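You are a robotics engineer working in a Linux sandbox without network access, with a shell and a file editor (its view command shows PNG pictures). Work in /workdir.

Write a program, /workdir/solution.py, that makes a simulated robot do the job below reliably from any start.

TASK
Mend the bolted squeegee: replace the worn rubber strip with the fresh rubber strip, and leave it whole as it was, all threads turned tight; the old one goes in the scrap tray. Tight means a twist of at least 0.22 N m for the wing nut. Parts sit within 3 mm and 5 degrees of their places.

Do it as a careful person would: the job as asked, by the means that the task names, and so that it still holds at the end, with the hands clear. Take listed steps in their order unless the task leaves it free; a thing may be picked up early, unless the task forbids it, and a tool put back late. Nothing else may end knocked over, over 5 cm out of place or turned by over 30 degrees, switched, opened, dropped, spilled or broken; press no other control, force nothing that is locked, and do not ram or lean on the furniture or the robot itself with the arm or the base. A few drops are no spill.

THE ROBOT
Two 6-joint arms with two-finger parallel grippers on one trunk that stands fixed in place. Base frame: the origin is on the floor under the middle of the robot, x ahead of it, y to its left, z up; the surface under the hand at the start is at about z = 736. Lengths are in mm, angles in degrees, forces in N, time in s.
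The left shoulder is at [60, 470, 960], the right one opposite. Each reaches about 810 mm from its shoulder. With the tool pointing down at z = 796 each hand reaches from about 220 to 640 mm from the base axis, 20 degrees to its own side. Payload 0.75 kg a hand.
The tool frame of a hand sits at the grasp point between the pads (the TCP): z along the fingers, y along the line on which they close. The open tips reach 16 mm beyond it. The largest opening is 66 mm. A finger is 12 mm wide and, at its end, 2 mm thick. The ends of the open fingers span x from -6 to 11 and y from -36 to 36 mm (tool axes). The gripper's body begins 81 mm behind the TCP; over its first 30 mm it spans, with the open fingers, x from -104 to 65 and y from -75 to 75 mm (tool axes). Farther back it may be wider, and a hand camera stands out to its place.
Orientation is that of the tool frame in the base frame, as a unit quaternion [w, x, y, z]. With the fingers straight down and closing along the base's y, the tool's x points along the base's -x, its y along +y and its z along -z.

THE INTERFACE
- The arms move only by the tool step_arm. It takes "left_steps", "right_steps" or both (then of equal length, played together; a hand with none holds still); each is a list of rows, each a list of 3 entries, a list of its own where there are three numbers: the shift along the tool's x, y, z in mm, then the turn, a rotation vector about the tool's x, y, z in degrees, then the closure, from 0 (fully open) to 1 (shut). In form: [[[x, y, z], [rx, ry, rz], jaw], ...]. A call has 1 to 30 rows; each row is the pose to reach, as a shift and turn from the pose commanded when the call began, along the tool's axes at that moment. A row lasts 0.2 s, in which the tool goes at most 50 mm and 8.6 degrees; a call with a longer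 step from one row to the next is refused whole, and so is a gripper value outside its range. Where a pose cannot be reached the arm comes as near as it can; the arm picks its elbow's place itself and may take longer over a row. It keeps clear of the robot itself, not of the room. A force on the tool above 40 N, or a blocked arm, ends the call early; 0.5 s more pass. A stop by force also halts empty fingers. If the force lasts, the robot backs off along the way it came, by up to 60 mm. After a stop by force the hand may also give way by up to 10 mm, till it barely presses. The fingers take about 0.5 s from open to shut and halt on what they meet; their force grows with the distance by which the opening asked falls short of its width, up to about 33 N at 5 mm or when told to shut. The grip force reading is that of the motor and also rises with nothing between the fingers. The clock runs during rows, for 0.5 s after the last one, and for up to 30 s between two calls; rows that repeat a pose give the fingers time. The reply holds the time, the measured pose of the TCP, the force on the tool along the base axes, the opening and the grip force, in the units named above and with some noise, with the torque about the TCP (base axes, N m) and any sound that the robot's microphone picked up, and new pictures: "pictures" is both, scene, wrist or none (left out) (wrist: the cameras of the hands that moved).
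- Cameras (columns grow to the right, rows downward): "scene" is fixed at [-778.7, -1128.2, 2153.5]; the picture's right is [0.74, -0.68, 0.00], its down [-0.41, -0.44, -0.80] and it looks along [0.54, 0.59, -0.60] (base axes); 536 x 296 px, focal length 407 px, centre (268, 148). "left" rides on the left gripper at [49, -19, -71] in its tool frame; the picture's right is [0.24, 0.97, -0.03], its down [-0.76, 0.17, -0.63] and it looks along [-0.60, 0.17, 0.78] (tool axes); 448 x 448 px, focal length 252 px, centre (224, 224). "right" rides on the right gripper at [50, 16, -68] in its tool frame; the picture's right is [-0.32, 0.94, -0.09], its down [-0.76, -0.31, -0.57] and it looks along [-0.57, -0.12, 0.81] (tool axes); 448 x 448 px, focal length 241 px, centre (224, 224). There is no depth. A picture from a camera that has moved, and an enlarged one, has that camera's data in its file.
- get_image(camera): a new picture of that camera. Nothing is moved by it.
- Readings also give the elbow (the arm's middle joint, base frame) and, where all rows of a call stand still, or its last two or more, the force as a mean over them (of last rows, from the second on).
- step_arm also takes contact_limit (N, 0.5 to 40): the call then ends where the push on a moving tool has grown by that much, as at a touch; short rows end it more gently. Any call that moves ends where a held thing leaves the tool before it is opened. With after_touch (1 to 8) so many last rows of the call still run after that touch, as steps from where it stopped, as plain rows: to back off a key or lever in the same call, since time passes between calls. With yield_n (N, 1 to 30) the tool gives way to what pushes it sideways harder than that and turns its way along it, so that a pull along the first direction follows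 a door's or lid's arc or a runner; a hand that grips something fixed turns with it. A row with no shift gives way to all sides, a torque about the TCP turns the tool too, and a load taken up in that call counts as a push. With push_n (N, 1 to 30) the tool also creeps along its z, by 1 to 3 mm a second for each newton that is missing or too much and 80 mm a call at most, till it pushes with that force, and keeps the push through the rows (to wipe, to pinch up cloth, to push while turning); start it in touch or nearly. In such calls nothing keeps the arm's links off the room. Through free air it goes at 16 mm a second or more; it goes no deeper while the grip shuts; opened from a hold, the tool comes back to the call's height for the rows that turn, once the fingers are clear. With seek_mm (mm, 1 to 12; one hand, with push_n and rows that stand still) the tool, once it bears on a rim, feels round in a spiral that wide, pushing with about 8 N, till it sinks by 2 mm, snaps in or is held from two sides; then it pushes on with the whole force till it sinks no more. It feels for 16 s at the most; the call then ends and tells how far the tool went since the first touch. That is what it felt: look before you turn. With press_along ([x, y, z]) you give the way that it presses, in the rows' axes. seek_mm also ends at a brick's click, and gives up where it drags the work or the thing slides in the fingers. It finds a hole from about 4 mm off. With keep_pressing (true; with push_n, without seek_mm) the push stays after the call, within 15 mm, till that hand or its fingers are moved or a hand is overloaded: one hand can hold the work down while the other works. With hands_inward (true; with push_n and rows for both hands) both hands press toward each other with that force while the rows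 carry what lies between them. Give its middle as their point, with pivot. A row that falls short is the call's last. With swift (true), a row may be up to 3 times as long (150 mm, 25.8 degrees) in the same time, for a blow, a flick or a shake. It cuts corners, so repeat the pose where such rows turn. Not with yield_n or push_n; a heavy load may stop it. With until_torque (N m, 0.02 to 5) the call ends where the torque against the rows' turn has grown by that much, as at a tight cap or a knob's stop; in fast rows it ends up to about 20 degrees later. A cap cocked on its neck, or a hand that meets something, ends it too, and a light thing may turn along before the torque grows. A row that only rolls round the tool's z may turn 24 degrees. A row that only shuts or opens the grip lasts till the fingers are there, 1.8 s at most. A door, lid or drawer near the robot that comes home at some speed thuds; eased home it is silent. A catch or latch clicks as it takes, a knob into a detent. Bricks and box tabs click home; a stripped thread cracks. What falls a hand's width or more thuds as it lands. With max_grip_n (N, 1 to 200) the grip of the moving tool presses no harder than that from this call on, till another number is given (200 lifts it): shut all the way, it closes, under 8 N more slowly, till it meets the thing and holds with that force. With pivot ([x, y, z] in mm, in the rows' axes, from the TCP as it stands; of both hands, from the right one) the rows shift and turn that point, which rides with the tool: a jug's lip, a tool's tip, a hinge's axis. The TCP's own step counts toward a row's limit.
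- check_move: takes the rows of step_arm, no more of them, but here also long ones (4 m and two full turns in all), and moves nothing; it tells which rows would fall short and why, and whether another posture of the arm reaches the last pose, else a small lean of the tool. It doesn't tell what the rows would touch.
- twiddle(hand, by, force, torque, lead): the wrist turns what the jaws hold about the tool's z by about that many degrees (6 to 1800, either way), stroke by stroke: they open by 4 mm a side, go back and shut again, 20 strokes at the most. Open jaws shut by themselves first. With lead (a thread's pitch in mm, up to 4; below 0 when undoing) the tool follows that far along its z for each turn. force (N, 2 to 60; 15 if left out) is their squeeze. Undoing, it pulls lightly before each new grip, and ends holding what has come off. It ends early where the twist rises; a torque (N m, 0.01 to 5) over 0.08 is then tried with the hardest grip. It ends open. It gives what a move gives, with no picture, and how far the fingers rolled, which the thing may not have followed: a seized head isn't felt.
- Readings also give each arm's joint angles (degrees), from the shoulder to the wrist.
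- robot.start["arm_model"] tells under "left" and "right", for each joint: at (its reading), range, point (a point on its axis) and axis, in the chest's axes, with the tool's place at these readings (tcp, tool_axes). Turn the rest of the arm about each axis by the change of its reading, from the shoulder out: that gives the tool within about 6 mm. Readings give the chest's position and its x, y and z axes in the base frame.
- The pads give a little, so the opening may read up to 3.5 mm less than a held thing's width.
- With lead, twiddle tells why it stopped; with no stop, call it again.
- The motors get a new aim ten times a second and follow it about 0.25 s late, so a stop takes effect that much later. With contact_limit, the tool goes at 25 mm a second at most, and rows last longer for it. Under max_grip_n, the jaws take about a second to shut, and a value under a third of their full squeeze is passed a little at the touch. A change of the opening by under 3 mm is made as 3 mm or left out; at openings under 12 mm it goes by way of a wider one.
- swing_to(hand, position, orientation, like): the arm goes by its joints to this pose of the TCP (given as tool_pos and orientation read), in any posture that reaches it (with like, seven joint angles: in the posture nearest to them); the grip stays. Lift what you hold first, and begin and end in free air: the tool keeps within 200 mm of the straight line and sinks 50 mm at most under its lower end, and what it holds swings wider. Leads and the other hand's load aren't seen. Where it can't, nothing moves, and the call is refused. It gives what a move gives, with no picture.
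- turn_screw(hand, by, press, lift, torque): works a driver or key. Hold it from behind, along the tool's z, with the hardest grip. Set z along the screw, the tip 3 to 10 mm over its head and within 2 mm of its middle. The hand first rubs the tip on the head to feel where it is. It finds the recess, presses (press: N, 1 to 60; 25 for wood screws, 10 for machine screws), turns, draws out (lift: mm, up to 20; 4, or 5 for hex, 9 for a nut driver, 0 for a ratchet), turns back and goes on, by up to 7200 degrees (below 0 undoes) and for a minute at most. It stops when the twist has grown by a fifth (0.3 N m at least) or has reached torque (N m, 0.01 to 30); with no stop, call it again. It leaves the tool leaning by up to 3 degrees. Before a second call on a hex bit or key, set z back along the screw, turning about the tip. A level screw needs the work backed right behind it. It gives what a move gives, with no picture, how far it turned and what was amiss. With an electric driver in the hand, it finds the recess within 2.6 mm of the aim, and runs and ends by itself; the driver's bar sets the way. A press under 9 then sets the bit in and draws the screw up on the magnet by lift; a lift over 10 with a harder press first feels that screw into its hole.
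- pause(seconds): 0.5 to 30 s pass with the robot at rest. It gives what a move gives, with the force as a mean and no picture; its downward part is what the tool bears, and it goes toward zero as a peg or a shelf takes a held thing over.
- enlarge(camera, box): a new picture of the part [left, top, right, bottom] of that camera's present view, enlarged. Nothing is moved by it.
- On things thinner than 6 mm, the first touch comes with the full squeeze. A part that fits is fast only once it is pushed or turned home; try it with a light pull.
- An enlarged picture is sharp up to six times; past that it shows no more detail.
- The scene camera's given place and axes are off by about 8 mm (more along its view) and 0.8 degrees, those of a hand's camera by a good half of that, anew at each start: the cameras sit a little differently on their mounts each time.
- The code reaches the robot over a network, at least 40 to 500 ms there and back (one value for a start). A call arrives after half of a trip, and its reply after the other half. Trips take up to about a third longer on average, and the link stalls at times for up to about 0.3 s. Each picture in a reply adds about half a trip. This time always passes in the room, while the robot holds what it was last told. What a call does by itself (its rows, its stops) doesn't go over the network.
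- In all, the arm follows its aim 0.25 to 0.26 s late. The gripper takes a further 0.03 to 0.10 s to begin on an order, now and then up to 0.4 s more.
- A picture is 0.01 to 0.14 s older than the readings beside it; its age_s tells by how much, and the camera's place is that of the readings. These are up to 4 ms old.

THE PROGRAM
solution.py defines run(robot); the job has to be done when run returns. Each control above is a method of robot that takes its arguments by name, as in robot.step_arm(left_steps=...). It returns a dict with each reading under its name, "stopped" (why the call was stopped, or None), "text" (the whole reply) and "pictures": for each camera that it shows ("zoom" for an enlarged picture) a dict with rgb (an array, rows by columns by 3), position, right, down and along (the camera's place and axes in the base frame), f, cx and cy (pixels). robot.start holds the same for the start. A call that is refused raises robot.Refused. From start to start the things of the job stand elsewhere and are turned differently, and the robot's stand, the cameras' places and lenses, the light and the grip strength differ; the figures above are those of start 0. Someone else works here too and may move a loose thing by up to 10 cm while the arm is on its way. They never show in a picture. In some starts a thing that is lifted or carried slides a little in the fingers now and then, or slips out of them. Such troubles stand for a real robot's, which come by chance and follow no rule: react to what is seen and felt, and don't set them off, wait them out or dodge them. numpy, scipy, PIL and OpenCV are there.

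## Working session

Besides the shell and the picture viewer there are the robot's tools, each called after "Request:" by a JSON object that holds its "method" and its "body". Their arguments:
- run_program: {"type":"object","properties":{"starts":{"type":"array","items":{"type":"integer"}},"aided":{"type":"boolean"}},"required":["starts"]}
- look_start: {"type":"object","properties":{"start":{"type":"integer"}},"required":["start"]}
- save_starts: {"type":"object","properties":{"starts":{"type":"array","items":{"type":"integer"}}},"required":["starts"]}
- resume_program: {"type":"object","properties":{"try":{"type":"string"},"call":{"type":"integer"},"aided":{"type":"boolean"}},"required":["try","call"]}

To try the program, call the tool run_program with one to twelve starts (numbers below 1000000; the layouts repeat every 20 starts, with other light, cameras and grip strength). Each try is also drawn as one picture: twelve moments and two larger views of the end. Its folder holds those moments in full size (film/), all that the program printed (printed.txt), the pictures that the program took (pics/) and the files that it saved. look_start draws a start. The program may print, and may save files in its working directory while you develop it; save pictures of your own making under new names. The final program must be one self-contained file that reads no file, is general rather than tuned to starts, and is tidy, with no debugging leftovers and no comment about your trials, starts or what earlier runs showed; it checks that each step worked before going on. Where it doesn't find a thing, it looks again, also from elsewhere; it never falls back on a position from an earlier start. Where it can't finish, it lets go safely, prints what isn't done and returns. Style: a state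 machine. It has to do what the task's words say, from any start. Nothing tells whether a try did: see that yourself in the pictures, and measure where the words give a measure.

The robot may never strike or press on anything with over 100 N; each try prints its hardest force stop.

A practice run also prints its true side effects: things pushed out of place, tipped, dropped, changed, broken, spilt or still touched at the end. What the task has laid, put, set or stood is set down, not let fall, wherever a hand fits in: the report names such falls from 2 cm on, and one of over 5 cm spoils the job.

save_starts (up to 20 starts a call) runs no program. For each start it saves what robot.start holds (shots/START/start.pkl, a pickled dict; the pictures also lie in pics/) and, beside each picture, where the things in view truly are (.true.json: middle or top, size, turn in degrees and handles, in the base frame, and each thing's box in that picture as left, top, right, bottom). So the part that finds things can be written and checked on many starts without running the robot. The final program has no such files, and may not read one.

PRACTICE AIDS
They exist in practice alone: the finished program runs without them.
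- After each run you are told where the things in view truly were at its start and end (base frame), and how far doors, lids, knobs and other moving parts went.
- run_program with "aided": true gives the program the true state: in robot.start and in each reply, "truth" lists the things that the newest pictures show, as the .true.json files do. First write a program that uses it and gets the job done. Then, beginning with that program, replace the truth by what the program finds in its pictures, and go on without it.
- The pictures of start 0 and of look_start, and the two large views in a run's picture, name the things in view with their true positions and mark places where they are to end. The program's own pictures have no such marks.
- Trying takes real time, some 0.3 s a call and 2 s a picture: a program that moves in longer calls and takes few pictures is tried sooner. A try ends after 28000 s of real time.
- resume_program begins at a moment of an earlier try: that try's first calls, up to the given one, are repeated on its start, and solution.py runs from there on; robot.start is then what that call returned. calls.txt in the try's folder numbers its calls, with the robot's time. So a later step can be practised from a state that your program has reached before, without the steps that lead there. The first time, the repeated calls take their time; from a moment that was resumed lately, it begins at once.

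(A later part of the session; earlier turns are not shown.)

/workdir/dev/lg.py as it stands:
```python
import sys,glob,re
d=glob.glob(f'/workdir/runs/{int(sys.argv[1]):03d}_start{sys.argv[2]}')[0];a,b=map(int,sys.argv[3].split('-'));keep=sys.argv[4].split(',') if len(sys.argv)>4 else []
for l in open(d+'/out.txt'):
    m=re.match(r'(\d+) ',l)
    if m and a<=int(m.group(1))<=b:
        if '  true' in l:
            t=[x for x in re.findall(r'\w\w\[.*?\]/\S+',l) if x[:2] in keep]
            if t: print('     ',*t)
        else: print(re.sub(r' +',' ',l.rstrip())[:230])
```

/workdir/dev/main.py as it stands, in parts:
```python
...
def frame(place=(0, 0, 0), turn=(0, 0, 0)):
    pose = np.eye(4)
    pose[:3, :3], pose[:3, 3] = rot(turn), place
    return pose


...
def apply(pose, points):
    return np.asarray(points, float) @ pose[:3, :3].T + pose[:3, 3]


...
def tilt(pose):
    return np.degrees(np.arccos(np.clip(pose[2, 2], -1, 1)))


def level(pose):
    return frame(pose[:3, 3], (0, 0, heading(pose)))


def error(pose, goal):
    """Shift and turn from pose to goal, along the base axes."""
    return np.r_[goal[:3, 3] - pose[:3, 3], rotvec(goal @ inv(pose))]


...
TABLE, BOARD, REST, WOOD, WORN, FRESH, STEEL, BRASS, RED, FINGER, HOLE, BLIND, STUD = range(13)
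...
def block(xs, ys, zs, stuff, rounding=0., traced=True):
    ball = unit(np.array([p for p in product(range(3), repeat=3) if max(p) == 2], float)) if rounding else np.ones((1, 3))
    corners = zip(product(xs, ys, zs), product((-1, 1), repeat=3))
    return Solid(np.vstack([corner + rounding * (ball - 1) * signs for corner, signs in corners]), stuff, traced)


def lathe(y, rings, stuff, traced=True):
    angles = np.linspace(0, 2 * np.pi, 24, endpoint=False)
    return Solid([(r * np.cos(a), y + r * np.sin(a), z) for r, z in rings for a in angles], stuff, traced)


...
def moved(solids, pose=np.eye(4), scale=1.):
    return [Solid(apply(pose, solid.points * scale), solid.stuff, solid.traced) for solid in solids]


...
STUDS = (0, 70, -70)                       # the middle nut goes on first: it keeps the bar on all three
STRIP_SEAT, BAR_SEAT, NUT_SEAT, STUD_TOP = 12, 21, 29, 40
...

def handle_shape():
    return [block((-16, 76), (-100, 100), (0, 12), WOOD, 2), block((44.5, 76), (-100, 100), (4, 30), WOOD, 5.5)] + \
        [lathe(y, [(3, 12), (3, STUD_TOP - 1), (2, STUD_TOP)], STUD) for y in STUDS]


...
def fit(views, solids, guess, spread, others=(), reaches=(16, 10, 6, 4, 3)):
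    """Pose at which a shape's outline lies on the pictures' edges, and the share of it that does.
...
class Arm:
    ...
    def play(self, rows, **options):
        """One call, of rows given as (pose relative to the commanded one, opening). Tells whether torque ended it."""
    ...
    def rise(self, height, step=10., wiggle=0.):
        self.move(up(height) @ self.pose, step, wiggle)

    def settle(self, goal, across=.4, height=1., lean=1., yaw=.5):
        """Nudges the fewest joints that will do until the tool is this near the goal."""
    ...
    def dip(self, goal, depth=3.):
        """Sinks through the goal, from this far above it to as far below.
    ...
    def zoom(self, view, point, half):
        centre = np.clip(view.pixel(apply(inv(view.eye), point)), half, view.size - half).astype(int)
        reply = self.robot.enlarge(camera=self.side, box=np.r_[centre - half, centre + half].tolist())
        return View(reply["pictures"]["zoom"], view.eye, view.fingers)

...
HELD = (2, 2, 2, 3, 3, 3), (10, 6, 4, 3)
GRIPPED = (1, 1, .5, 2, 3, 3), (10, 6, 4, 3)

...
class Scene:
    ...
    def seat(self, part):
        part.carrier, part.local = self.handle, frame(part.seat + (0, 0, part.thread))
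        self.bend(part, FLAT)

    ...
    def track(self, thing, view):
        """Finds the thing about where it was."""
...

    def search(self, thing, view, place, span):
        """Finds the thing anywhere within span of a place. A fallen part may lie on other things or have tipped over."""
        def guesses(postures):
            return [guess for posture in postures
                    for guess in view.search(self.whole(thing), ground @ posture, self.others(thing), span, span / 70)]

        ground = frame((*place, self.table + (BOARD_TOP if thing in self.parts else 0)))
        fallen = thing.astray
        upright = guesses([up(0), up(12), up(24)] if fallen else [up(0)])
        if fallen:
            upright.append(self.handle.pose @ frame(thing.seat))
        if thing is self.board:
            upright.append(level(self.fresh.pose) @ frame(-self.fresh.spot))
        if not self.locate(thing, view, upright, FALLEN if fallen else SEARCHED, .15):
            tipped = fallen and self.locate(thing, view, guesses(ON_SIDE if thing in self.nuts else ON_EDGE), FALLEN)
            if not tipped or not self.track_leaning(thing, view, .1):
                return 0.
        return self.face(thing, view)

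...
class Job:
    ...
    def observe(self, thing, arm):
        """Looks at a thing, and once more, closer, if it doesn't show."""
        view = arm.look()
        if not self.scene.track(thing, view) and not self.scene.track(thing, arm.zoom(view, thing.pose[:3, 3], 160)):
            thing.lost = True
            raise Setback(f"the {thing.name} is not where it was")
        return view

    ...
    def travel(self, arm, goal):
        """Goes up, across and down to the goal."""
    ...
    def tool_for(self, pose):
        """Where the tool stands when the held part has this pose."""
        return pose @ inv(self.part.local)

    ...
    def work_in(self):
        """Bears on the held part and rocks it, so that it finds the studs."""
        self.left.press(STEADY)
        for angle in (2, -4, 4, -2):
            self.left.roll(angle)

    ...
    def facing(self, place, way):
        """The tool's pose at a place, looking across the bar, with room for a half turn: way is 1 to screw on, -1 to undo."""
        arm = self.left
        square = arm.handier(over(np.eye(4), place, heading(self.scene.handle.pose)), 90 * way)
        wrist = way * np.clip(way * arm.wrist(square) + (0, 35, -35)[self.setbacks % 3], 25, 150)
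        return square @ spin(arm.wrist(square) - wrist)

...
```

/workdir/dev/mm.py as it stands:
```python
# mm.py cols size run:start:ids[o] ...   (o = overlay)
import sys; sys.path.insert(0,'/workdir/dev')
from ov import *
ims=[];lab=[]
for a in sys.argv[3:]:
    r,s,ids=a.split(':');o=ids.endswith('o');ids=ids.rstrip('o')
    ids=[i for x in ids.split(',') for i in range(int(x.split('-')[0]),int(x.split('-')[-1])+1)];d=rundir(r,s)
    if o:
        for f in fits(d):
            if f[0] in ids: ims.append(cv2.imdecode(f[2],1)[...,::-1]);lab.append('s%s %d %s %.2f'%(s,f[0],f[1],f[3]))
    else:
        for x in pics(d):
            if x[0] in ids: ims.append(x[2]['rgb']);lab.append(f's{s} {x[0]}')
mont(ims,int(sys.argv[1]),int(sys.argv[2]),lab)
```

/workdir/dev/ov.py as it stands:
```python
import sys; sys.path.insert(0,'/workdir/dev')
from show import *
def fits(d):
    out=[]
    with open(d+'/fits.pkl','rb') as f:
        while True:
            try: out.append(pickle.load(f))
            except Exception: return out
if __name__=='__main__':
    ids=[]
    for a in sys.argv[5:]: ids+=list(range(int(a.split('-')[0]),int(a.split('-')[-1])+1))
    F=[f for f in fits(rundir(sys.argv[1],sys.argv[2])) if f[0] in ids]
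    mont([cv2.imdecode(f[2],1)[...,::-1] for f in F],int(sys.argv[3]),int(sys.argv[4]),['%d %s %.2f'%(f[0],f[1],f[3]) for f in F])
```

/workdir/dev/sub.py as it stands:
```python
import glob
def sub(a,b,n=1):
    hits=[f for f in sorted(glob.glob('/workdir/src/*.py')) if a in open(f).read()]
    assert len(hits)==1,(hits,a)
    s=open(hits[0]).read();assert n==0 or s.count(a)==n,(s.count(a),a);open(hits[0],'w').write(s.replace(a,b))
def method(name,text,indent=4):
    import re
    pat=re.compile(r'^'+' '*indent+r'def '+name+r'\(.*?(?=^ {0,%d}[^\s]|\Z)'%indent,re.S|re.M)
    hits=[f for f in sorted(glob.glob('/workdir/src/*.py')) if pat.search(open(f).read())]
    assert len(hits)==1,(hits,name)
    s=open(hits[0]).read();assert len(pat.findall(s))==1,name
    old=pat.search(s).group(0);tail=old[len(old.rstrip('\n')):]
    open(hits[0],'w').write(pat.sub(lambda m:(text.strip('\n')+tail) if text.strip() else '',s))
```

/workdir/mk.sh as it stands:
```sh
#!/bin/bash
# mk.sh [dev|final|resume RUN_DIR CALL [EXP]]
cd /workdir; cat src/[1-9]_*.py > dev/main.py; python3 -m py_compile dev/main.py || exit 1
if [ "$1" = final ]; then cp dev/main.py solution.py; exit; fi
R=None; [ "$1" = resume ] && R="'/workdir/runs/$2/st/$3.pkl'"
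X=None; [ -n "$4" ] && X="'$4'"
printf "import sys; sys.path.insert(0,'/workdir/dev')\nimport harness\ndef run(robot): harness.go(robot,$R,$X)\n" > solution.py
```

View /workdir/pics/m.png

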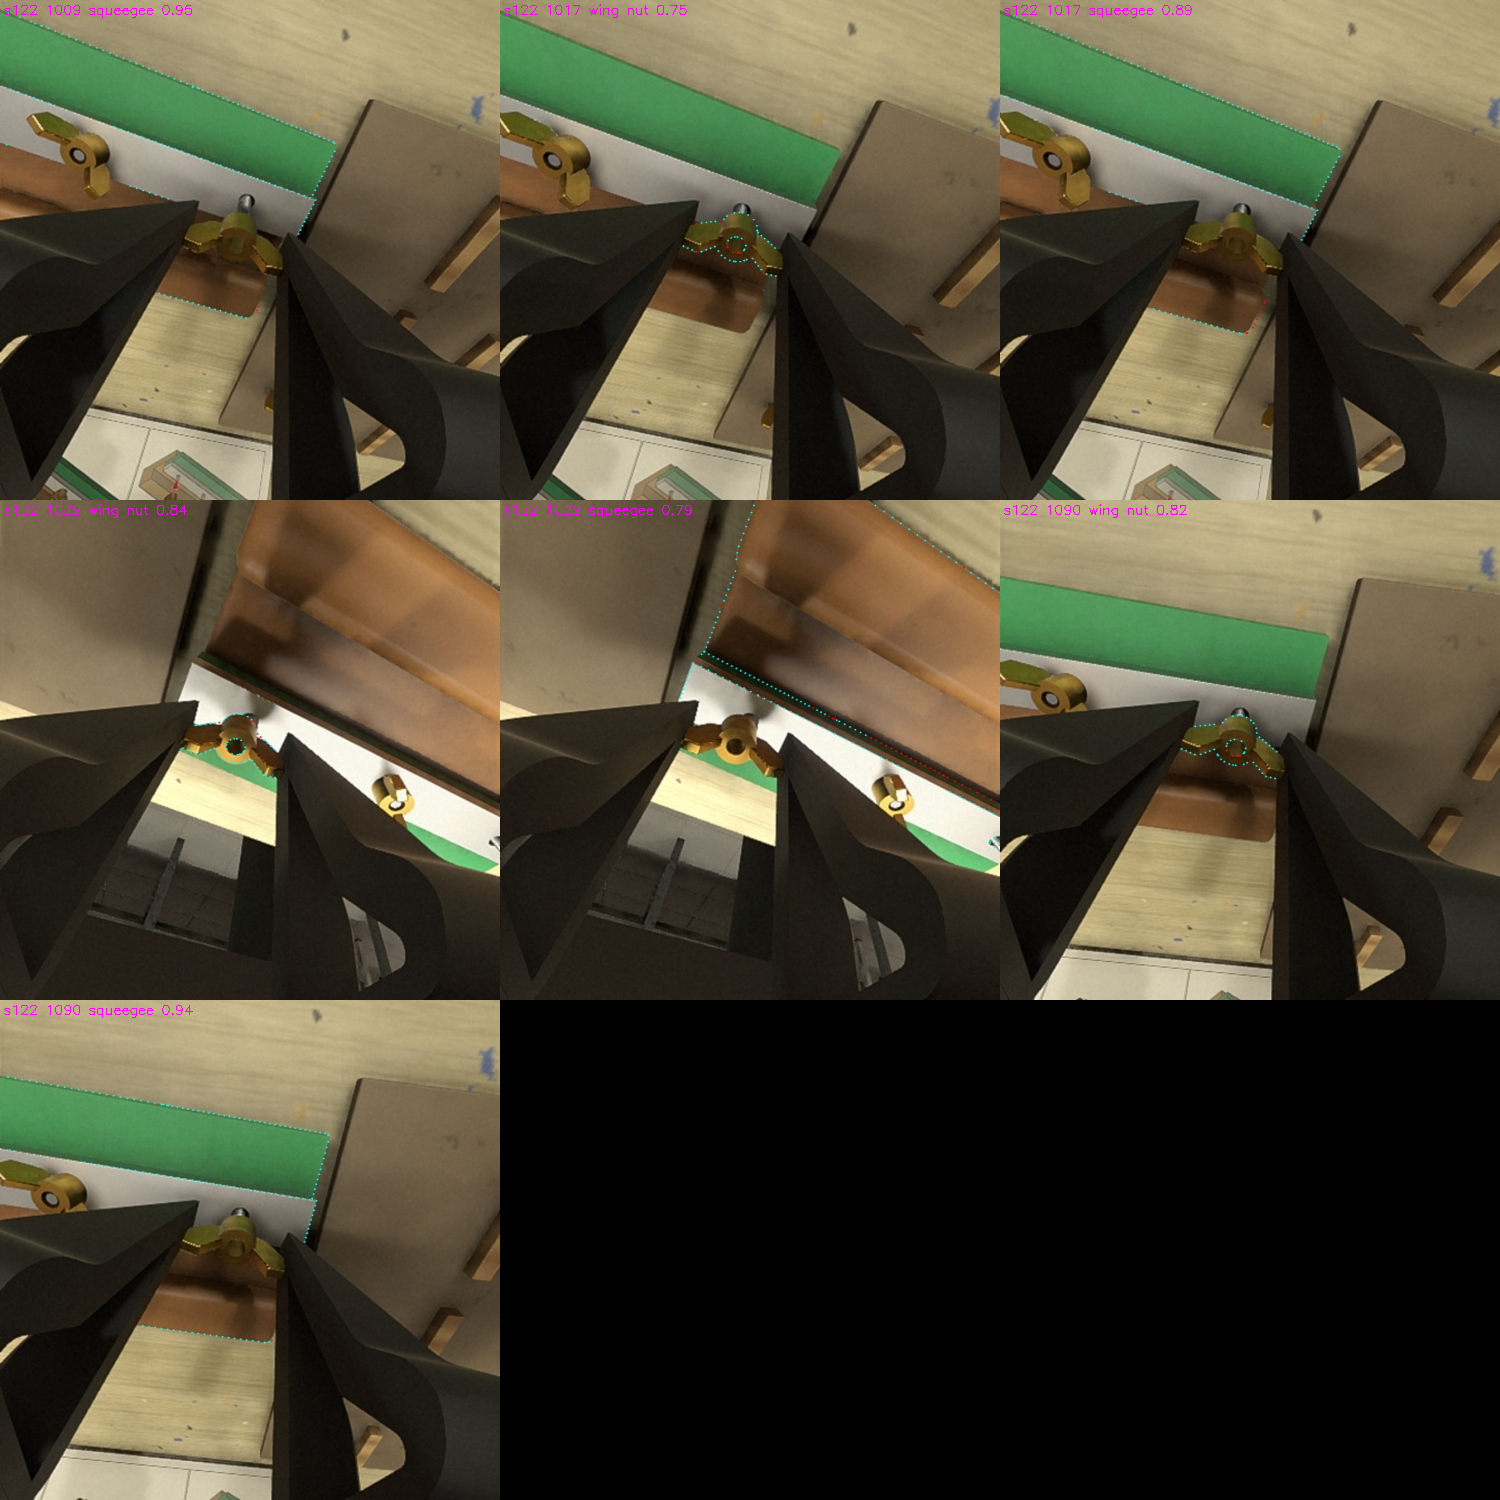

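```bash
cd /workdir; cat > dev/p1.py <<'E'
from sub import *
sub('''def handle_shape():
    return [block((-16, 76), (-100, 100), (0, 12), WOOD, 2), block((44.5, 76), (-100, 100), (4, 30), WOOD, 5.5)] + \\
        [lathe(y, [(3, 12), (3, STUD_TOP - 1), (2, STUD_TOP)], STUD) for y in STUDS]
''','''def stud_shape(y=0.):
    return lathe(y, [(3, STRIP_SEAT), (3, STUD_TOP - 1), (2, STUD_TOP)], STUD)


def handle_shape():
    return [block((-16, 76), (-100, 100), (0, 12), WOOD, 2), block((44.5, 76), (-100, 100), (4, 30), WOOD, 5.5),
            *map(stud_shape, STUDS)]
''')
sub('''    def search(self, thing, view, place, span):''','''    def stud_offset(self, nut, view):
        """How far the held nut's stud is from where the squeegee's outline puts it, as the strip and the bar have play."""
        guess = level(self.handle.pose) @ frame(nut.seat * (1, 1, 0))
        others = [(part.shape, part.pose) for part in (self.fresh, self.bar, nut)]
        pose, share = fit([view], moved([stud_shape()], scale=self.scale), guess, PLAY[0], others, PLAY[1])
        return (inv(guess) @ pose)[:3, 3] * (share > .4)

    def search(self, thing, view, place, span):''')
sub('''GRIPPED = ''','''PLAY = (1, 1, .01, .01, .01, .01), (14, 9, 6, 4, 3)
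GRIPPED = ''')
E
cd dev; python3 p1.py; cat > ex9.py <<'E'
from main import *
import main as M
def go(j,R):
    sc,arm,part=j.scene,j.left,j.part;top=STUD_TOP*sc.scale;turn=0;off=np.zeros(3)
    def goal(h,aside=0.): return j.tool_for(level(sc.handle.pose)@frame(off+(aside,part.seat[1],h),(0,0,turn)))
    def rel(): return (inv(level(sc.handle.pose))@part.pose)[:3,3]-(0,part.seat[1],top)
    for k in (1,2,0):
        j.setbacks=k;turn=0;turn=error(goal(top),j.facing(goal(top)[:3,3],1))[5]
        j.travel(arm,goal(top+10)@frame((-10,0,0)))
        v=j.observe(part,arm);sc.track(sc.handle,v)
        z=arm.zoom(v,apply(part.pose,(0,0,-3))+3*arm.pose[:3,0],64);play=sc.stud_offset(part,z);print(R.n,'PLAY',play.round(2).tolist())
        p,s=fit([z],part.shape,part.pose,HELD[0],sc.others(part),HELD[1]);print(R.n,'ZNUT',round(s,2),(inv(arm.pose)@p)[:3,3],part.local[:3,3])
    for dx,dy in ((0,0),(0,.7),(0,-.7),(.7,0),(-.7,0),(0,1.4),(0,-1.4),(1.4,0),(-1.4,0)):
        off=play+(dx,dy,0)
        for h in (8,4):
            arm.settle(goal(top+h),across=.6,yaw=.4);sc.track(sc.handle,j.observe(part,arm))
        arm.dip(goal(top));sc.track(sc.handle,j.observe(part,arm));a=rel()
        j.work_in();sc.track(sc.handle,j.observe(part,arm));print(R.n,'RES',dx,dy,'dip',a,'work',rel(),'tilt',round(tilt(part.pose),1))
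        arm.rise(sc.handle.pose[2,3]+top+9-part.pose[2,3],2,1.5)
E
cd ..; ./mk.sh resume 056_start122 1004 ex9
```

```text
(no output)
```

Request:
{"method": "resume_program", "body": {"try": "056_start122", "call": 1004, "aided": true}}

```text
start 122: the program ran to its end; ended at 1988 s after 206 calls; force stops 0; side effects: sq nut0 is still touched; picture: runs/057_start122/film.png
truly, at the start (base frame, mm): bolted squeegee middle [437.0, 70.0, 758.0], turned -97.0 degrees; fresh rubber strip middle [394.0, 345.0, 760.0], turned -94.0 degrees; clamp bar middle [406.0, 74.0, 763.0], turned -97.0 degrees; wing nut middle [416.0, 144.0, 778.0], turned 90.0 degrees; wing nut middle [407.0, 74.0, 778.0], turned 153.0 degrees; wing nut middle [398.0, 4.0, 778.0], turned 94.0 degrees; worn rubber strip middle [394.0, 76.0, 754.0], turned -97.0 degrees; scrap top [429.0, -253.0, 741.0], turned -100.0 degrees; scrap tray middle [429.0, -253.0, 752.0], turned -100.0 degrees; squeegee parts board middle [500.0, 338.0, 747.0], turned -94.0 degrees
truly, at the end (base frame, mm): bolted squeegee middle [381.0, 131.0, 758.0], turned -96.0 degrees; fresh rubber strip middle [339.0, 136.0, 754.0], turned -96.0 degrees; clamp bar middle [351.0, 135.0, 763.0], turned -96.0 degrees; wing nut middle [362.0, 203.0, 798.0], turned 83.0 degrees; wing nut middle [351.0, 134.0, 777.0], turned -140.0 degrees; wing nut middle [562.0, 256.0, 759.0], turned -96.0 degrees; worn rubber strip middle [424.0, -254.0, 746.0], turned 79.0 degrees; scrap top [428.0, -253.0, 741.0], turned -100.0 degrees; squeegee parts board middle [500.0, 344.0, 747.0], turned -96.0 degrees; scrap tray middle [428.0, -253.0, 752.0], turned -100.0 degrees; leaflet middle [765.0, 60.0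, 870.0], turned -95.0 degrees
1210 l move [358.1 201.7 805.8] err [-1.   0.7 -0.7  0.3  0.
```

```bash
cd /workdir; grep -B3 "RES" runs/057_start122/out.txt | grep "RES\|true" | sed 's/fr\[.*cl\[[^ ]* [^ ]* [^ ]*//' | cut -c1-100; grep "PLAY\|ZNUT" runs/057_start122/out.txt; ls runs/057_start122/pics | grep zoom; python3 dev/lg.py 057 122 1017-1060 | cut -c1-120 | grep -v "SEE wing"
```

```text
1040     true bo[410, 108, 758]/-96/0  wi[388, 182, 784]/81/0 wi[380, 111, 777]/-141/0 wi[565, 253, 
1040 RES 0 0 dip [ 0.3 -1.  -3.8] work [ 0.3 -1.1 -3.9] tilt 0.4
1059     true bo[408, 111, 758]/-96/0  wi[385, 184, 784]/81/0 wi[378, 114, 777]/-140/0 wi[565, 253, 
1059 RES 0 0.7 dip [ 0.3 -1.  -3.6] work [ 0.3 -1.1 -3.7] tilt 0.3
1086     true bo[406, 114, 758]/-95/0  wi[381, 187, 784]/82/0 wi[375, 117, 777]/-139/0 wi[565, 253, 
1086 RES 0 -0.7 dip [-0.1 -1.2 -1.8] work [ 0.1 -1.3 -3.4] tilt 0.3
1110     true bo[404, 117, 758]/-95/0  wi[380, 191, 784]/83/0 wi[374, 120, 777]/-139/0 wi[565, 253, 
1110 RES 0.7 0 dip [ 0.1 -1.2 -3.4] work [ 0.1 -1.2 -3.4] tilt 1.0
1130     true bo[395, 122, 758]/-94/0  wi[369, 195, 784]/84/0 wi[364, 124, 777]/-138/0 wi[564, 253, 
1130 RES -0.7 0 dip [-0.  -1.  -3.2] work [ 0.1 -1.  -3.5] tilt 0.9
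1146     true bo[389, 125, 758]/-95/0  wi[364, 199, 784]/83/0 wi[359, 128, 777]/-139/0 wi[563, 254, 
1146 RES 0 1.4 dip [ 0.7 -0.4 -3.6] work [ 1.2 -0.5 -5. ] tilt 1.6
1172     true bo[386, 129, 758]/-95/0  wi[364, 201, 788]/83/3 wi[355, 131, 777]/-139/0 wi[562, 255, 
1172 RES 0 -1.4 dip [ 1.5 -2.6  1.5] work [ 1.8 -2.3  1.5] tilt 1.7
1188 RES 1.4 0 dip [ 2.9 -0.6  1.1] work [ 2.3 -0.2  1.4] tilt 6.0
1209     true bo[384, 130, 758]/-95/0  wi[360, 203, 784]/82/0 wi[354, 132, 777]/-140/0 wi[562, 256, 
1209 RES -1.4 0 dip [ 0.9 -1.4 -2.5] work [ 1.3 -1.3 -3.1] tilt 11.5
1009 PLAY [0.37, -0.94, -0.0]
1009 ZNUT 0.54 [ 0.2  0.  23.6] [ 0.  -0.  23.9]
1012 PLAY [0.36, -0.77, 0.0]
1012 ZNUT 0.57 [ 0.4 -0.1 23.2] [ 0.2 -0.3 24.1]
1015 PLAY [0.34, -0.89, 0.0]
1015 ZNUT 0.59 [ 0.4 -0.1 23.3] [-0.1 -0.4 24.5]
1076_zoom.json
1076_zoom.png
1079_zoom.json
1079_zoom.png
1082_zoom.json
1082_zoom.png
1019 l settle 4 [-0.1 -0.1 0.6 0.2 -0. 0. ]
1020 SEE squeegee 0.92 [382.6 109.9 734.4] h -7.2 d [ 0.4 -0.4 -0.3 -0.1 -0.6 0.1]
1022 l settle 2 [ 0.4 0.1 -0.3 0.1 -0.2 0.2]
1023 SEE squeegee 0.90 [381.7 109.4 734.4] h -7.5 d [-0.9 -0.5 -0. -0.1 -0.6 -0.3]
1032 l settle 9 [-0.1 -0.1 0.3 0.4 0.5 0. ]
1033 dip [ 0.5 -0.6 3.3 -0. 0. -0.5]
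1034 SEE squeegee 0.91 [382.1 110.1 734.8] h -6.7 d [ 0.4 0.7 0.5 -0.1 -0.7 0.8]
1035 press 4.0 [390.6 179.4 795.4]
1036 roll 2 q5 32 [390.6 179.3 795.4] 33.3
1037 roll -4 q5 35 [390.6 179.3 795.4] 33.3
1038 roll 4 q5 32 [390.6 179.3 795.4] 33.3
1039 roll -2 q5 34 [390.6 179.3 795.4] 33.3
1040 SEE squeegee 0.91 [382.1 110.2 734.7] h -6.8 d [-0. 0.1 -0.1 -0.1 -0.7 -0.1]
1040 RES 0 0 dip [ 0.3 -1. -3.8] work [ 0.3 -1.1 -3.9] tilt 0.4
1041 l move [390.6 179.3 808.3] err [-0. -0.1 1.1 -0.2 -0.1 -0.2] q5 34
1042 l settle 1 [ 0.3 -0.3 0.6 -0.1 0.1 -0.1]
1043 SEE squeegee 0.91 [380.7 111.7 734.6] h -6.5 d [-1.4 1.6 -0.2 -0. -0.6 0.3]
1048 l settle 5 [-0.4 -0.2 0.7 -0.3 0. -0. ]
1049 SEE squeegee 0.90 [380.6 111.7 734.6] h -6.4 d [-0.1 0. 0. -0. -0.7 0.1]
1051 l settle 2 [-0.2 0.1 -0.4 -0.2 0.3 -0.2]
1052 dip [ 1. -0. 3.5 -0.6 -0.3 -0.4]
1053 SEE squeegee 0.88 [379.9 112.8 734.6] h -6.1 d [-0.7 1. 0. -0.1 -0.7 0.4]
1054 press 4.0 [387.5 181.8 795.5]
1055 roll 2 q5 34 [387.5 181.8 795.5] 33.3
1056 roll -4 q5 38 [387.5 181.9 795.5] 33.3
1057 roll 4 q5 35 [387.5 181.9 795.5] 33.3
1058 roll -2 q5 35 [387.5 181.9 795.5] 33.3
1059 SEE squeegee 0.90 [379.8 113. 734.7] h -6.2 d [-0.1 0.2 0. -0.1 -0.7 -0.1]
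1059 RES 0 0.7 dip [ 0.3 -1. -3.6] work [ 0.3 -1.1 -3.7] tilt 0.3
1060 l move [387.5 181.9 808.2] err [-0.5 0.1 0.6 -0.2 -0.1 -0.1] q5 36
```

```bash
cd /workdir; f(){ python3 dev/lg.py 056 $1 $2 $3 | grep -v "roll -\?[24] \|STATE rec\| r grip\|FAIL\| r move" | sed 's/ q5.*//' | cut -c1-125; echo; }; f 111 728-755 cl,bo | tail -32;  f 113 672-706 fr,bo | tail -48
```

```text
729 l settle 10 [ 0.2 0.3 -0.2 0.5 -0. 0.4]
      bo[399, 111, 765]/-68/0 cl[373, 98, 792]/-68/0
730 SEE clamp bar 0.91 [375.3 102.6 787.8] h 22.4 d [ 0. -0. 0. 0.1 -0.1 0. ] loc [ 4.4 0.3 19. ]
730 SEE squeegee 0.92 [375.4 102.8 745.7] h 22.8 d [-0. -0.2 0.1 0.1 0. 0. ]
737 l settle 7 [ 0.3 0.1 -0.5 0.3 -0.2 -0.1]
738 dip [-0. 0.6 0. 0.1 -0.3 -0.2]
739 l move [376.7 98.7 799.1] err [-0.2 0.7 -3.1 0.2 -0. -0. ]
740 press 4.0 [377. 98. 802.3]
745 l move [376.7 98.7 798.7] err [-0.2 0.6 -3.5 0.2 -0. 0.2]
746 press 4.0 [376.9 98.2 802.2]
      bo[399, 111, 765]/-68/0 cl[373, 98, 788]/-68/0
751 SEE clamp bar 0.90 [375.7 102.3 783.5] h 21.9 d [ 0. -0. 0.3 -0.1 -0.3 0.3] loc [ 4.3 0.3 18.7]
751 SEE squeegee 0.92 [375.5 103. 745.6] h 22.8 d [ 0.1 0.2 -0. 0.1 0. -0. ]
752 l move [376.9 98.3 812.4] err [-0.5 -1. 0.6 -0.3 -0.2 -0.3]
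      bo[399, 111, 765]/-68/0 cl[374, 99, 797]/-68/0
753 SEE squeegee 0.92 [375.6 103. 745.8] h 22.8 d [0.2 0. 0.1 0.1 0. 0. ]
754 l move [344.2 85.3 811.7] err [-0.4 -0.9 0.4 -0. -0.2 0. ]
      bo[399, 111, 765]/-68/0 cl[341, 86, 797]/-68/0
755 SEE squeegee 0.79 [375.5 103.9 745.9] h 23.0 d [-0.1 0.9 0.1 -0.1 -0.1 0.1]
755 !!! SETBACK fit_on the clamp bar does not go onto the studs

676 l settle 5 [-0.2 0.3 -0.1 0.3 0.4 0. ]
677 dip [ 0.7 -0.2 2.2 -0.1 -0. -0.1]
678 l move [382.9 106.2 793.4] err [ 0.3 -0. 1.7 -0. -0.2 0.4]
679 l move [382.9 106.2 789.1] err [ 0.7 -0.2 1.4 -0.1 0.1 0.2]
      bo[419, 124, 760]/-67/0 fr[379, 107, 770]/-67/2
680 droop [6, 9]
680 SEE fresh strip 0.79 [394.8 110.5 769.1] h 23.8 d [ 0. 0.2 0.4 0.7 -0.9 -0. ] loc [-1.5 12.8 18.9]
680 SEE squeegee 0.84 [392.6 115.2 738.4] h 23.8 d [-0.4 -0.4 0. -0.2 -0.1 -0.1]
682 l move [382.2 106.4 793.7] err [-0.1 -0.2 1.8 -0.2 -0. -0.7]
      bo[418, 124, 762]/-67/3 fr[379, 107, 774]/-66/2
683 SEE squeegee 0.72 [393.8 113.4 738.3] h 24.4 d [ 1.2 -1.8 -0.1 -0.1 0.1 0.6]
684 l move [382.2 106.4 787.7] err [ 2. -1.8 2.6 -0.4 -0.3 -0.3]
686 l move [382.2 106.4 793.7] err [-0.3 0.1 0.8 -0.1 -0. 0.5]
      bo[419, 123, 764]/-68/5 fr[379, 106, 775]/-67/1
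687 SEE squeegee 0.63 [392.9 113.4 738.9] h 23.1 d [ 0.3 -1.8 0.5 -0. -0.1 -0.7]
688 l move [382.2 106.4 787.7] err [ 1.4 -1.5 3.2 -0.1 -0.2 0.3]
690 l move [382.2 106.4 793.7] err [ 0.7 -1.1 2.6 -0.4 -0.3 0.5]
      bo[417, 125, 764]/-67/4 fr[378, 108, 773]/-67/2
691 SEE squeegee 0.82 [397.4 109.7 736.5] h 24.6 d [-2.5 -0.2 -1.9 0.1 0.2 0.8]
691 droop [9, 9]
693 l move [382.2 106.4 799.7] err [ 1.8 -1.7 3.4 -0.5 -0.4 -0.9]
      bo[415, 125, 766]/-66/7 fr[377, 108, 779]/-66/2
694 SEE squeegee 0.72 [396.6 109.3 735.8] h 25.3 d [-0.8 -0.4 -0.8 -0. 0.1 0.7]
694 droop [9, 9]
696 l move [382.2 106.4 805.7] err [ 0. 0.3 3.5 -0.1 -0.3 0. ]
      bo[416, 122, 770]/-67/9 fr[378, 106, 784]/-67/1
697 SEE squeegee 0.66 [397.8 107.8 737.5] h 23.9 d [ 1.2 -1.5 1.7 -0.1 -0.2 -1.5]
698 l move [382.2 106.4 789.7] err [ 1.4 -1.1 3.3 -0.3 -0.2 -0.5]
700 l move [382.2 106.4 795.7] err [ 0.3 -0.8 2.2 -0.3 -0.2 0.9]
      bo[418, 124, 764]/-67/5 fr[379, 107, 775]/-68/1
701 SEE squeegee 0.76 [397.6 109.8 736.2] h 24.0 d [ 1.1 0.5 0.4 0.1 0. -1.3]
701 droop [9, 6]
703 l move [382.2 106.4 801.7] err [ 0.4 0.1 2.4 -0.1 -0.2 0.5]
      bo[416, 123, 767]/-67/8 fr[378, 106, 781]/-67/1
704 SEE squeegee 0.71 [396.6 108.4 736. ] h 23.6 d [-1.1 -1.5 -0.2 -0.1 -0. -0.4]
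705 l move [382.2 106.4 789.7] err [ 1.5 -1.6 2.3 -0.3 -0.3 0.5]
706 l move [382.2 106.4 787.7] err [ 0. 0.5 -0.3 0.2 0.1 -0.6]
706 !!! SETBACK fit_on the fresh strip binds on the studs
```

```bash
cd /workdir; python3 dev/lg.py 056 111 695-830 cl,bo | grep "SEE\|bo\[\|dip\|STATE" | grep -v FAIL | cut -c1-120 | awk '/bo\[/{t=$0;next}{print $0,t;t=""}' | sed 's/  */ /g'; python3 dev/mm.py 3 500 56:111:715,716,717,730o
```

```text
697 SEE squeegee 0.90 [375.5 104.2 745. ] h 23.0 d [-2.8 5.2 -0.5 0.1 0.1 0.6] bo[399, 111, 765]/-68/0 cl[491, 406, 768]/-92/0
697 === STATE pick clamp bar 
701 SEE clamp bar 0.96 [491. 411.6 762.4] h -1.6 d [ 0.7 -0.3 0.6 0.1 -0. 0.1] bo[399, 111, 765]/-68/0 cl[491, 406, 768]/-92/0
704 SEE clamp bar 0.92 [490.7 411.5 762.8] h -1.6 d [-0.3 -0.1 0.5 0.2 -0. -0.1] bo[399, 111, 765]/-68/0 cl[491, 406, 768]/-92/0
711 SEE clamp bar 0.87 [489.6 412.3 788. ] h -1.7 d [-0.2 0.2 -0.2 -0. 0.1 0. ] loc [ 4.4 0.2 18.8] bo[399, 111, 765]/-68/0 cl[490, 406, 793]/-92/0
711 === STATE fit_on clamp bar 
715 SEE clamp bar 0.75 [342. 91.8 800.5] h 23.1 d [ 0.2 -0. -0.4 -0.2 0.4 0. ] loc [ 4.4 0.4 19.2] bo[399, 111, 765]/-68/0 cl[340, 88, 805]/-67/0
716 SEE squeegee 0.76 [375.1 104.1 745.7] h 22.8 d [-0.4 -0.2 0.7 -0.1 -0.1 -0.1] bo[399, 111, 765]/-68/0 cl[340, 88, 805]/-67/0
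719 SEE clamp bar 0.86 [375.4 104.2 791.9] h 22.6 d [-0.1 -0. 0.2 -0.1 -0.2 -0.1] loc [ 4.4 0.3 19. ] bo[399, 111, 765]/-68/0 cl[373, 100, 796]/-68/1
719 SEE squeegee 0.92 [375.4 103.1 745.6] h 22.8 d [ 0.3 -1. -0.1 0.1 0.1 -0. ] 
730 SEE clamp bar 0.91 [375.3 102.6 787.8] h 22.4 d [ 0. -0. 0. 0.1 -0.1 0. ] loc [ 4.4 0.3 19. ] bo[399, 111, 765]/-68/0 cl[373, 98, 792]/-68/0
730 SEE squeegee 0.92 [375.4 102.8 745.7] h 22.8 d [-0. -0.2 0.1 0.1 0. 0. ] 
738 dip [-0. 0.6 0. 0.1 -0.3 -0.2] 
751 SEE clamp bar 0.90 [375.7 102.3 783.5] h 21.9 d [ 0. -0. 0.3 -0.1 -0.3 0.3] loc [ 4.3 0.3 18.7] bo[399, 111, 765]/-68/0 cl[373, 98, 788]/-68/0
751 SEE squeegee 0.92 [375.5 103. 745.6] h 22.8 d [ 0.1 0.2 -0. 0.1 0. -0. ] 
753 SEE squeegee 0.92 [375.6 103. 745.8] h 22.8 d [0.2 0. 0.1 0.1 0. 0. ] bo[399, 111, 765]/-68/0 cl[374, 99, 797]/-68/0
755 SEE squeegee 0.79 [375.5 103.9 745.9] h 23.0 d [-0.1 0.9 0.1 -0.1 -0.1 0.1] bo[399, 111, 765]/-68/0 cl[341, 86, 797]/-68/0
755 === STATE recover clamp bar 
760 === STATE fit_on clamp bar 
762 SEE clamp bar 0.76 [341.7 91.2 800.6] h 22.9 d [ 0.1 -0.1 -0.1 -0.2 0.2 -0. ] loc [ 4.2 0.4 18.8] bo[399, 111, 765]/-68/0 cl[339, 87, 804]/-68/1
763 SEE squeegee 0.78 [375.5 103.9 745.8] h 22.9 d [ 0. -0. -0. -0.1 -0.1 -0.1] bo[399, 111, 765]/-68/0 cl[339, 87, 804]/-68/1
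767 SEE clamp bar 0.86 [375.5 103.9 791. ] h 23.0 d [-0.1 0.2 0.1 0. -0.1 -0. ] loc [ 4.4 0.3 18.7] bo[399, 111, 765]/-68/0 cl[373, 100, 795]/-67/0
767 SEE squeegee 0.92 [375.5 103.1 745.9] h 22.9 d [-0. -0.8 0.1 0.1 0. 0. ] 
771 SEE clamp bar 0.88 [375.5 103.4 788.8] h 22.8 d [-0.1 0.1 0.1 -0.1 -0.1 -0. ] loc [ 4.4 0.3 18.5] bo[399, 111, 765]/-68/0 cl[373, 99, 793]/-68/0
771 SEE squeegee 0.92 [375.6 102.9 745.9] h 22.9 d [ 0.1 -0.1 0. 0.1 0.1 0. ] 
778 dip [-0.1 0.2 0.2 0.1 0. -0.1] 
791 SEE clamp bar 0.90 [376.3 102.3 783.5] h 21.5 d [ 0.1 -0.2 0.3 0. -0. -0.1] loc [ 4.2 0.3 18.3] bo[399, 111, 765]/-68/0 cl[374, 98, 788]/-69/0
791 SEE squeegee 0.92 [375.3 102.8 745.5] h 22.9 d [-0.3 -0.2 -0.4 0.1 0.1 -0. ] 
793 SEE squeegee 0.92 [375.6 103.3 745.7] h 22.8 d [ 0.3 0.5 0.2 0.1 0. -0. ] bo[399, 111, 765]/-68/0 cl[374, 99, 798]/-69/0
795 SEE squeegee 0.79 [375.5 103.9 745.4] h 22.9 d [-0.1 0.6 -0.3 -0.1 -0.1 0.1] bo[399, 111, 765]/-68/0 cl[341, 86, 797]/-69/0
795 === STATE recover clamp bar 
800 === STATE fit_on clamp bar 
802 SEE clamp bar 0.76 [342. 90.7 800.8] h 22.8 d [ 0. 0. -0. -0.2 -0. -0. ] loc [ 4.3 0.4 18.3] bo[399, 111, 765]/-68/0 cl[340, 87, 805]/-68/0
803 SEE squeegee 0.78 [375.5 103.9 745.7] h 22.9 d [ 0. -0. 0.2 -0.1 -0.2 -0.1] bo[399, 111, 765]/-68/0 cl[340, 87, 805]/-68/0
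806 SEE clamp bar 0.88 [375.5 103.9 791.9] h 23.0 d [ 0. -0.1 0. 0.1 -0.1 0. ] loc [ 4.2 0.3 18.3] bo[399, 111, 765]/-68/0 cl[373, 100, 796]/-67/1
806 SEE squeegee 0.92 [375.8 103. 745.7] h 22.9 d [ 0.2 -0.9 0.1 0.1 0. 0. ] 
815 SEE clamp bar 0.88 [376.2 103.1 786.8] h 22.9 d [ 0. 0. -0.1 0. -0. 0. ] loc [ 4.2 0.4 18.3] bo[399, 111, 765]/-68/0 cl[373, 99, 790]/-67/0
815 SEE squeegee 0.92 [376.1 102.5 746.3] h 22.9 d [ 0.3 -0.5 0.6 0.1 0. -0. ] 
819 dip [ 0.9 -2.1 4.8 -0.5 -0.2 -0.1] 
821 SEE clamp bar 0.88 [376.3 102.1 775.2] h 23.2 d [-0.1 0.2 0.1 -0.1 0.1 -0. ] loc [ 4.4 0.3 18.3] bo[400, 110, 765]/-67/0 cl[374, 99, 778]/-67/0
821 SEE squeegee 0.87 [376.7 100.8 747.1] h 23.6 d [ 0.7 -1.7 0.7 -0.1 -0.1 0.8] 
825 === STATE press_home clamp bar 
```

View /workdir/pics/m.png

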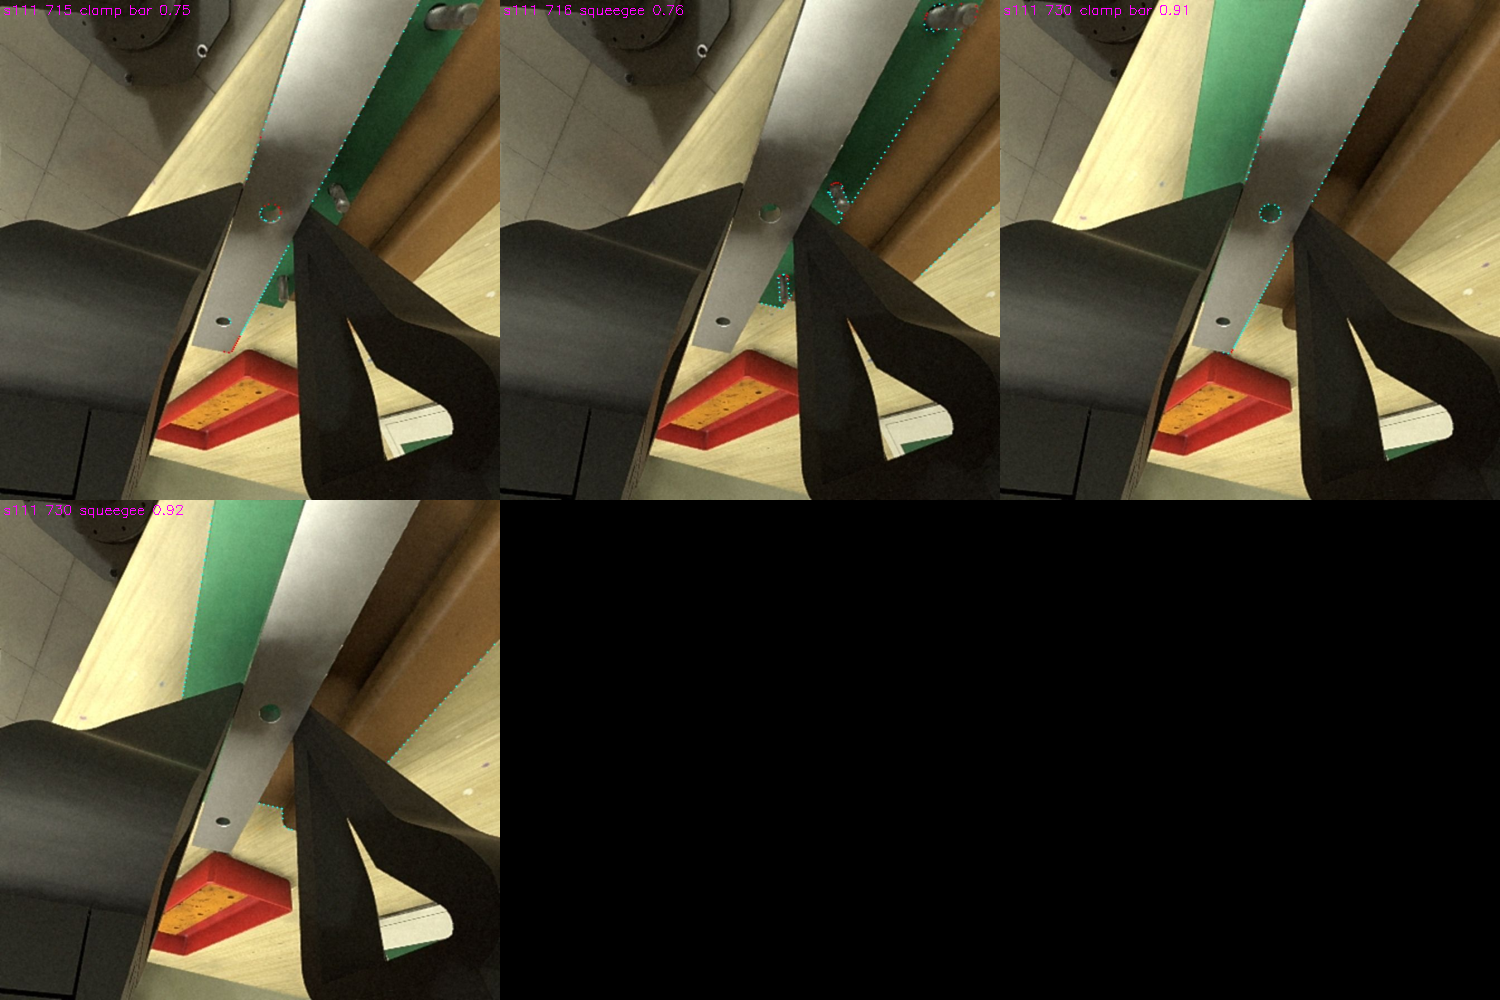

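```bash
cd /workdir; ls; cat mk.sh; wc -l src/*.py; ls dev
```

```text
dev
mk.sh
mont.py
pics
runs
shots
solution.py
src
start0
summ.py
#!/bin/bash
# mk.sh [dev|final|resume RUN_DIR CALL [EXP]]
cd /workdir; cat src/[1-9]_*.py > dev/main.py; python3 -m py_compile dev/main.py || exit 1
if [ "$1" = final ]; then cp dev/main.py solution.py; exit; fi
R=None; [ "$1" = resume ] && R="'/workdir/runs/$2/st/$3.pkl'"
X=None; [ -n "$4" ] && X="'$4'"
printf "import sys; sys.path.insert(0,'/workdir/dev')\nimport harness\ndef run(robot): harness.go(robot,$R,$X)\n" > solution.py
  221 src/1_shapes.py
  176 src/2_vision.py
  220 src/3_arm.py
  275 src/4_scene.py
  743 src/5_job.py
 1635 total
__pycache__
ba.py
base.py
core.py
crop.py
e1.py
e2.py
e3.py
e4.py
e5.py
ex9.py
final_054.py
harness.py
hts.py
inject
js.py
lag.pkl
lagdata.py
lagplot.py
lg.py
lift.py
limit
main.py
mm.py
nutstat.py
nutz.py
o.pkl
o2.pkl
old.py
ov.py
p1.py
r54.py
r54b.py
r54c.py
r54d.py
raw.py
rp.py
show.py
snd.py
snug.py
spins.py
src_054
story.py
sub.py
t1.py
t10.py
t11.py
t12.py
t13.py
t14.py
t2.py
t20.py
t21.py
t22.py
t3.py
t4.py
t5.py
t6.py
t7.py
t8.py
t9.py
tq.py
vis.py
yawstat.py
zb.py
```

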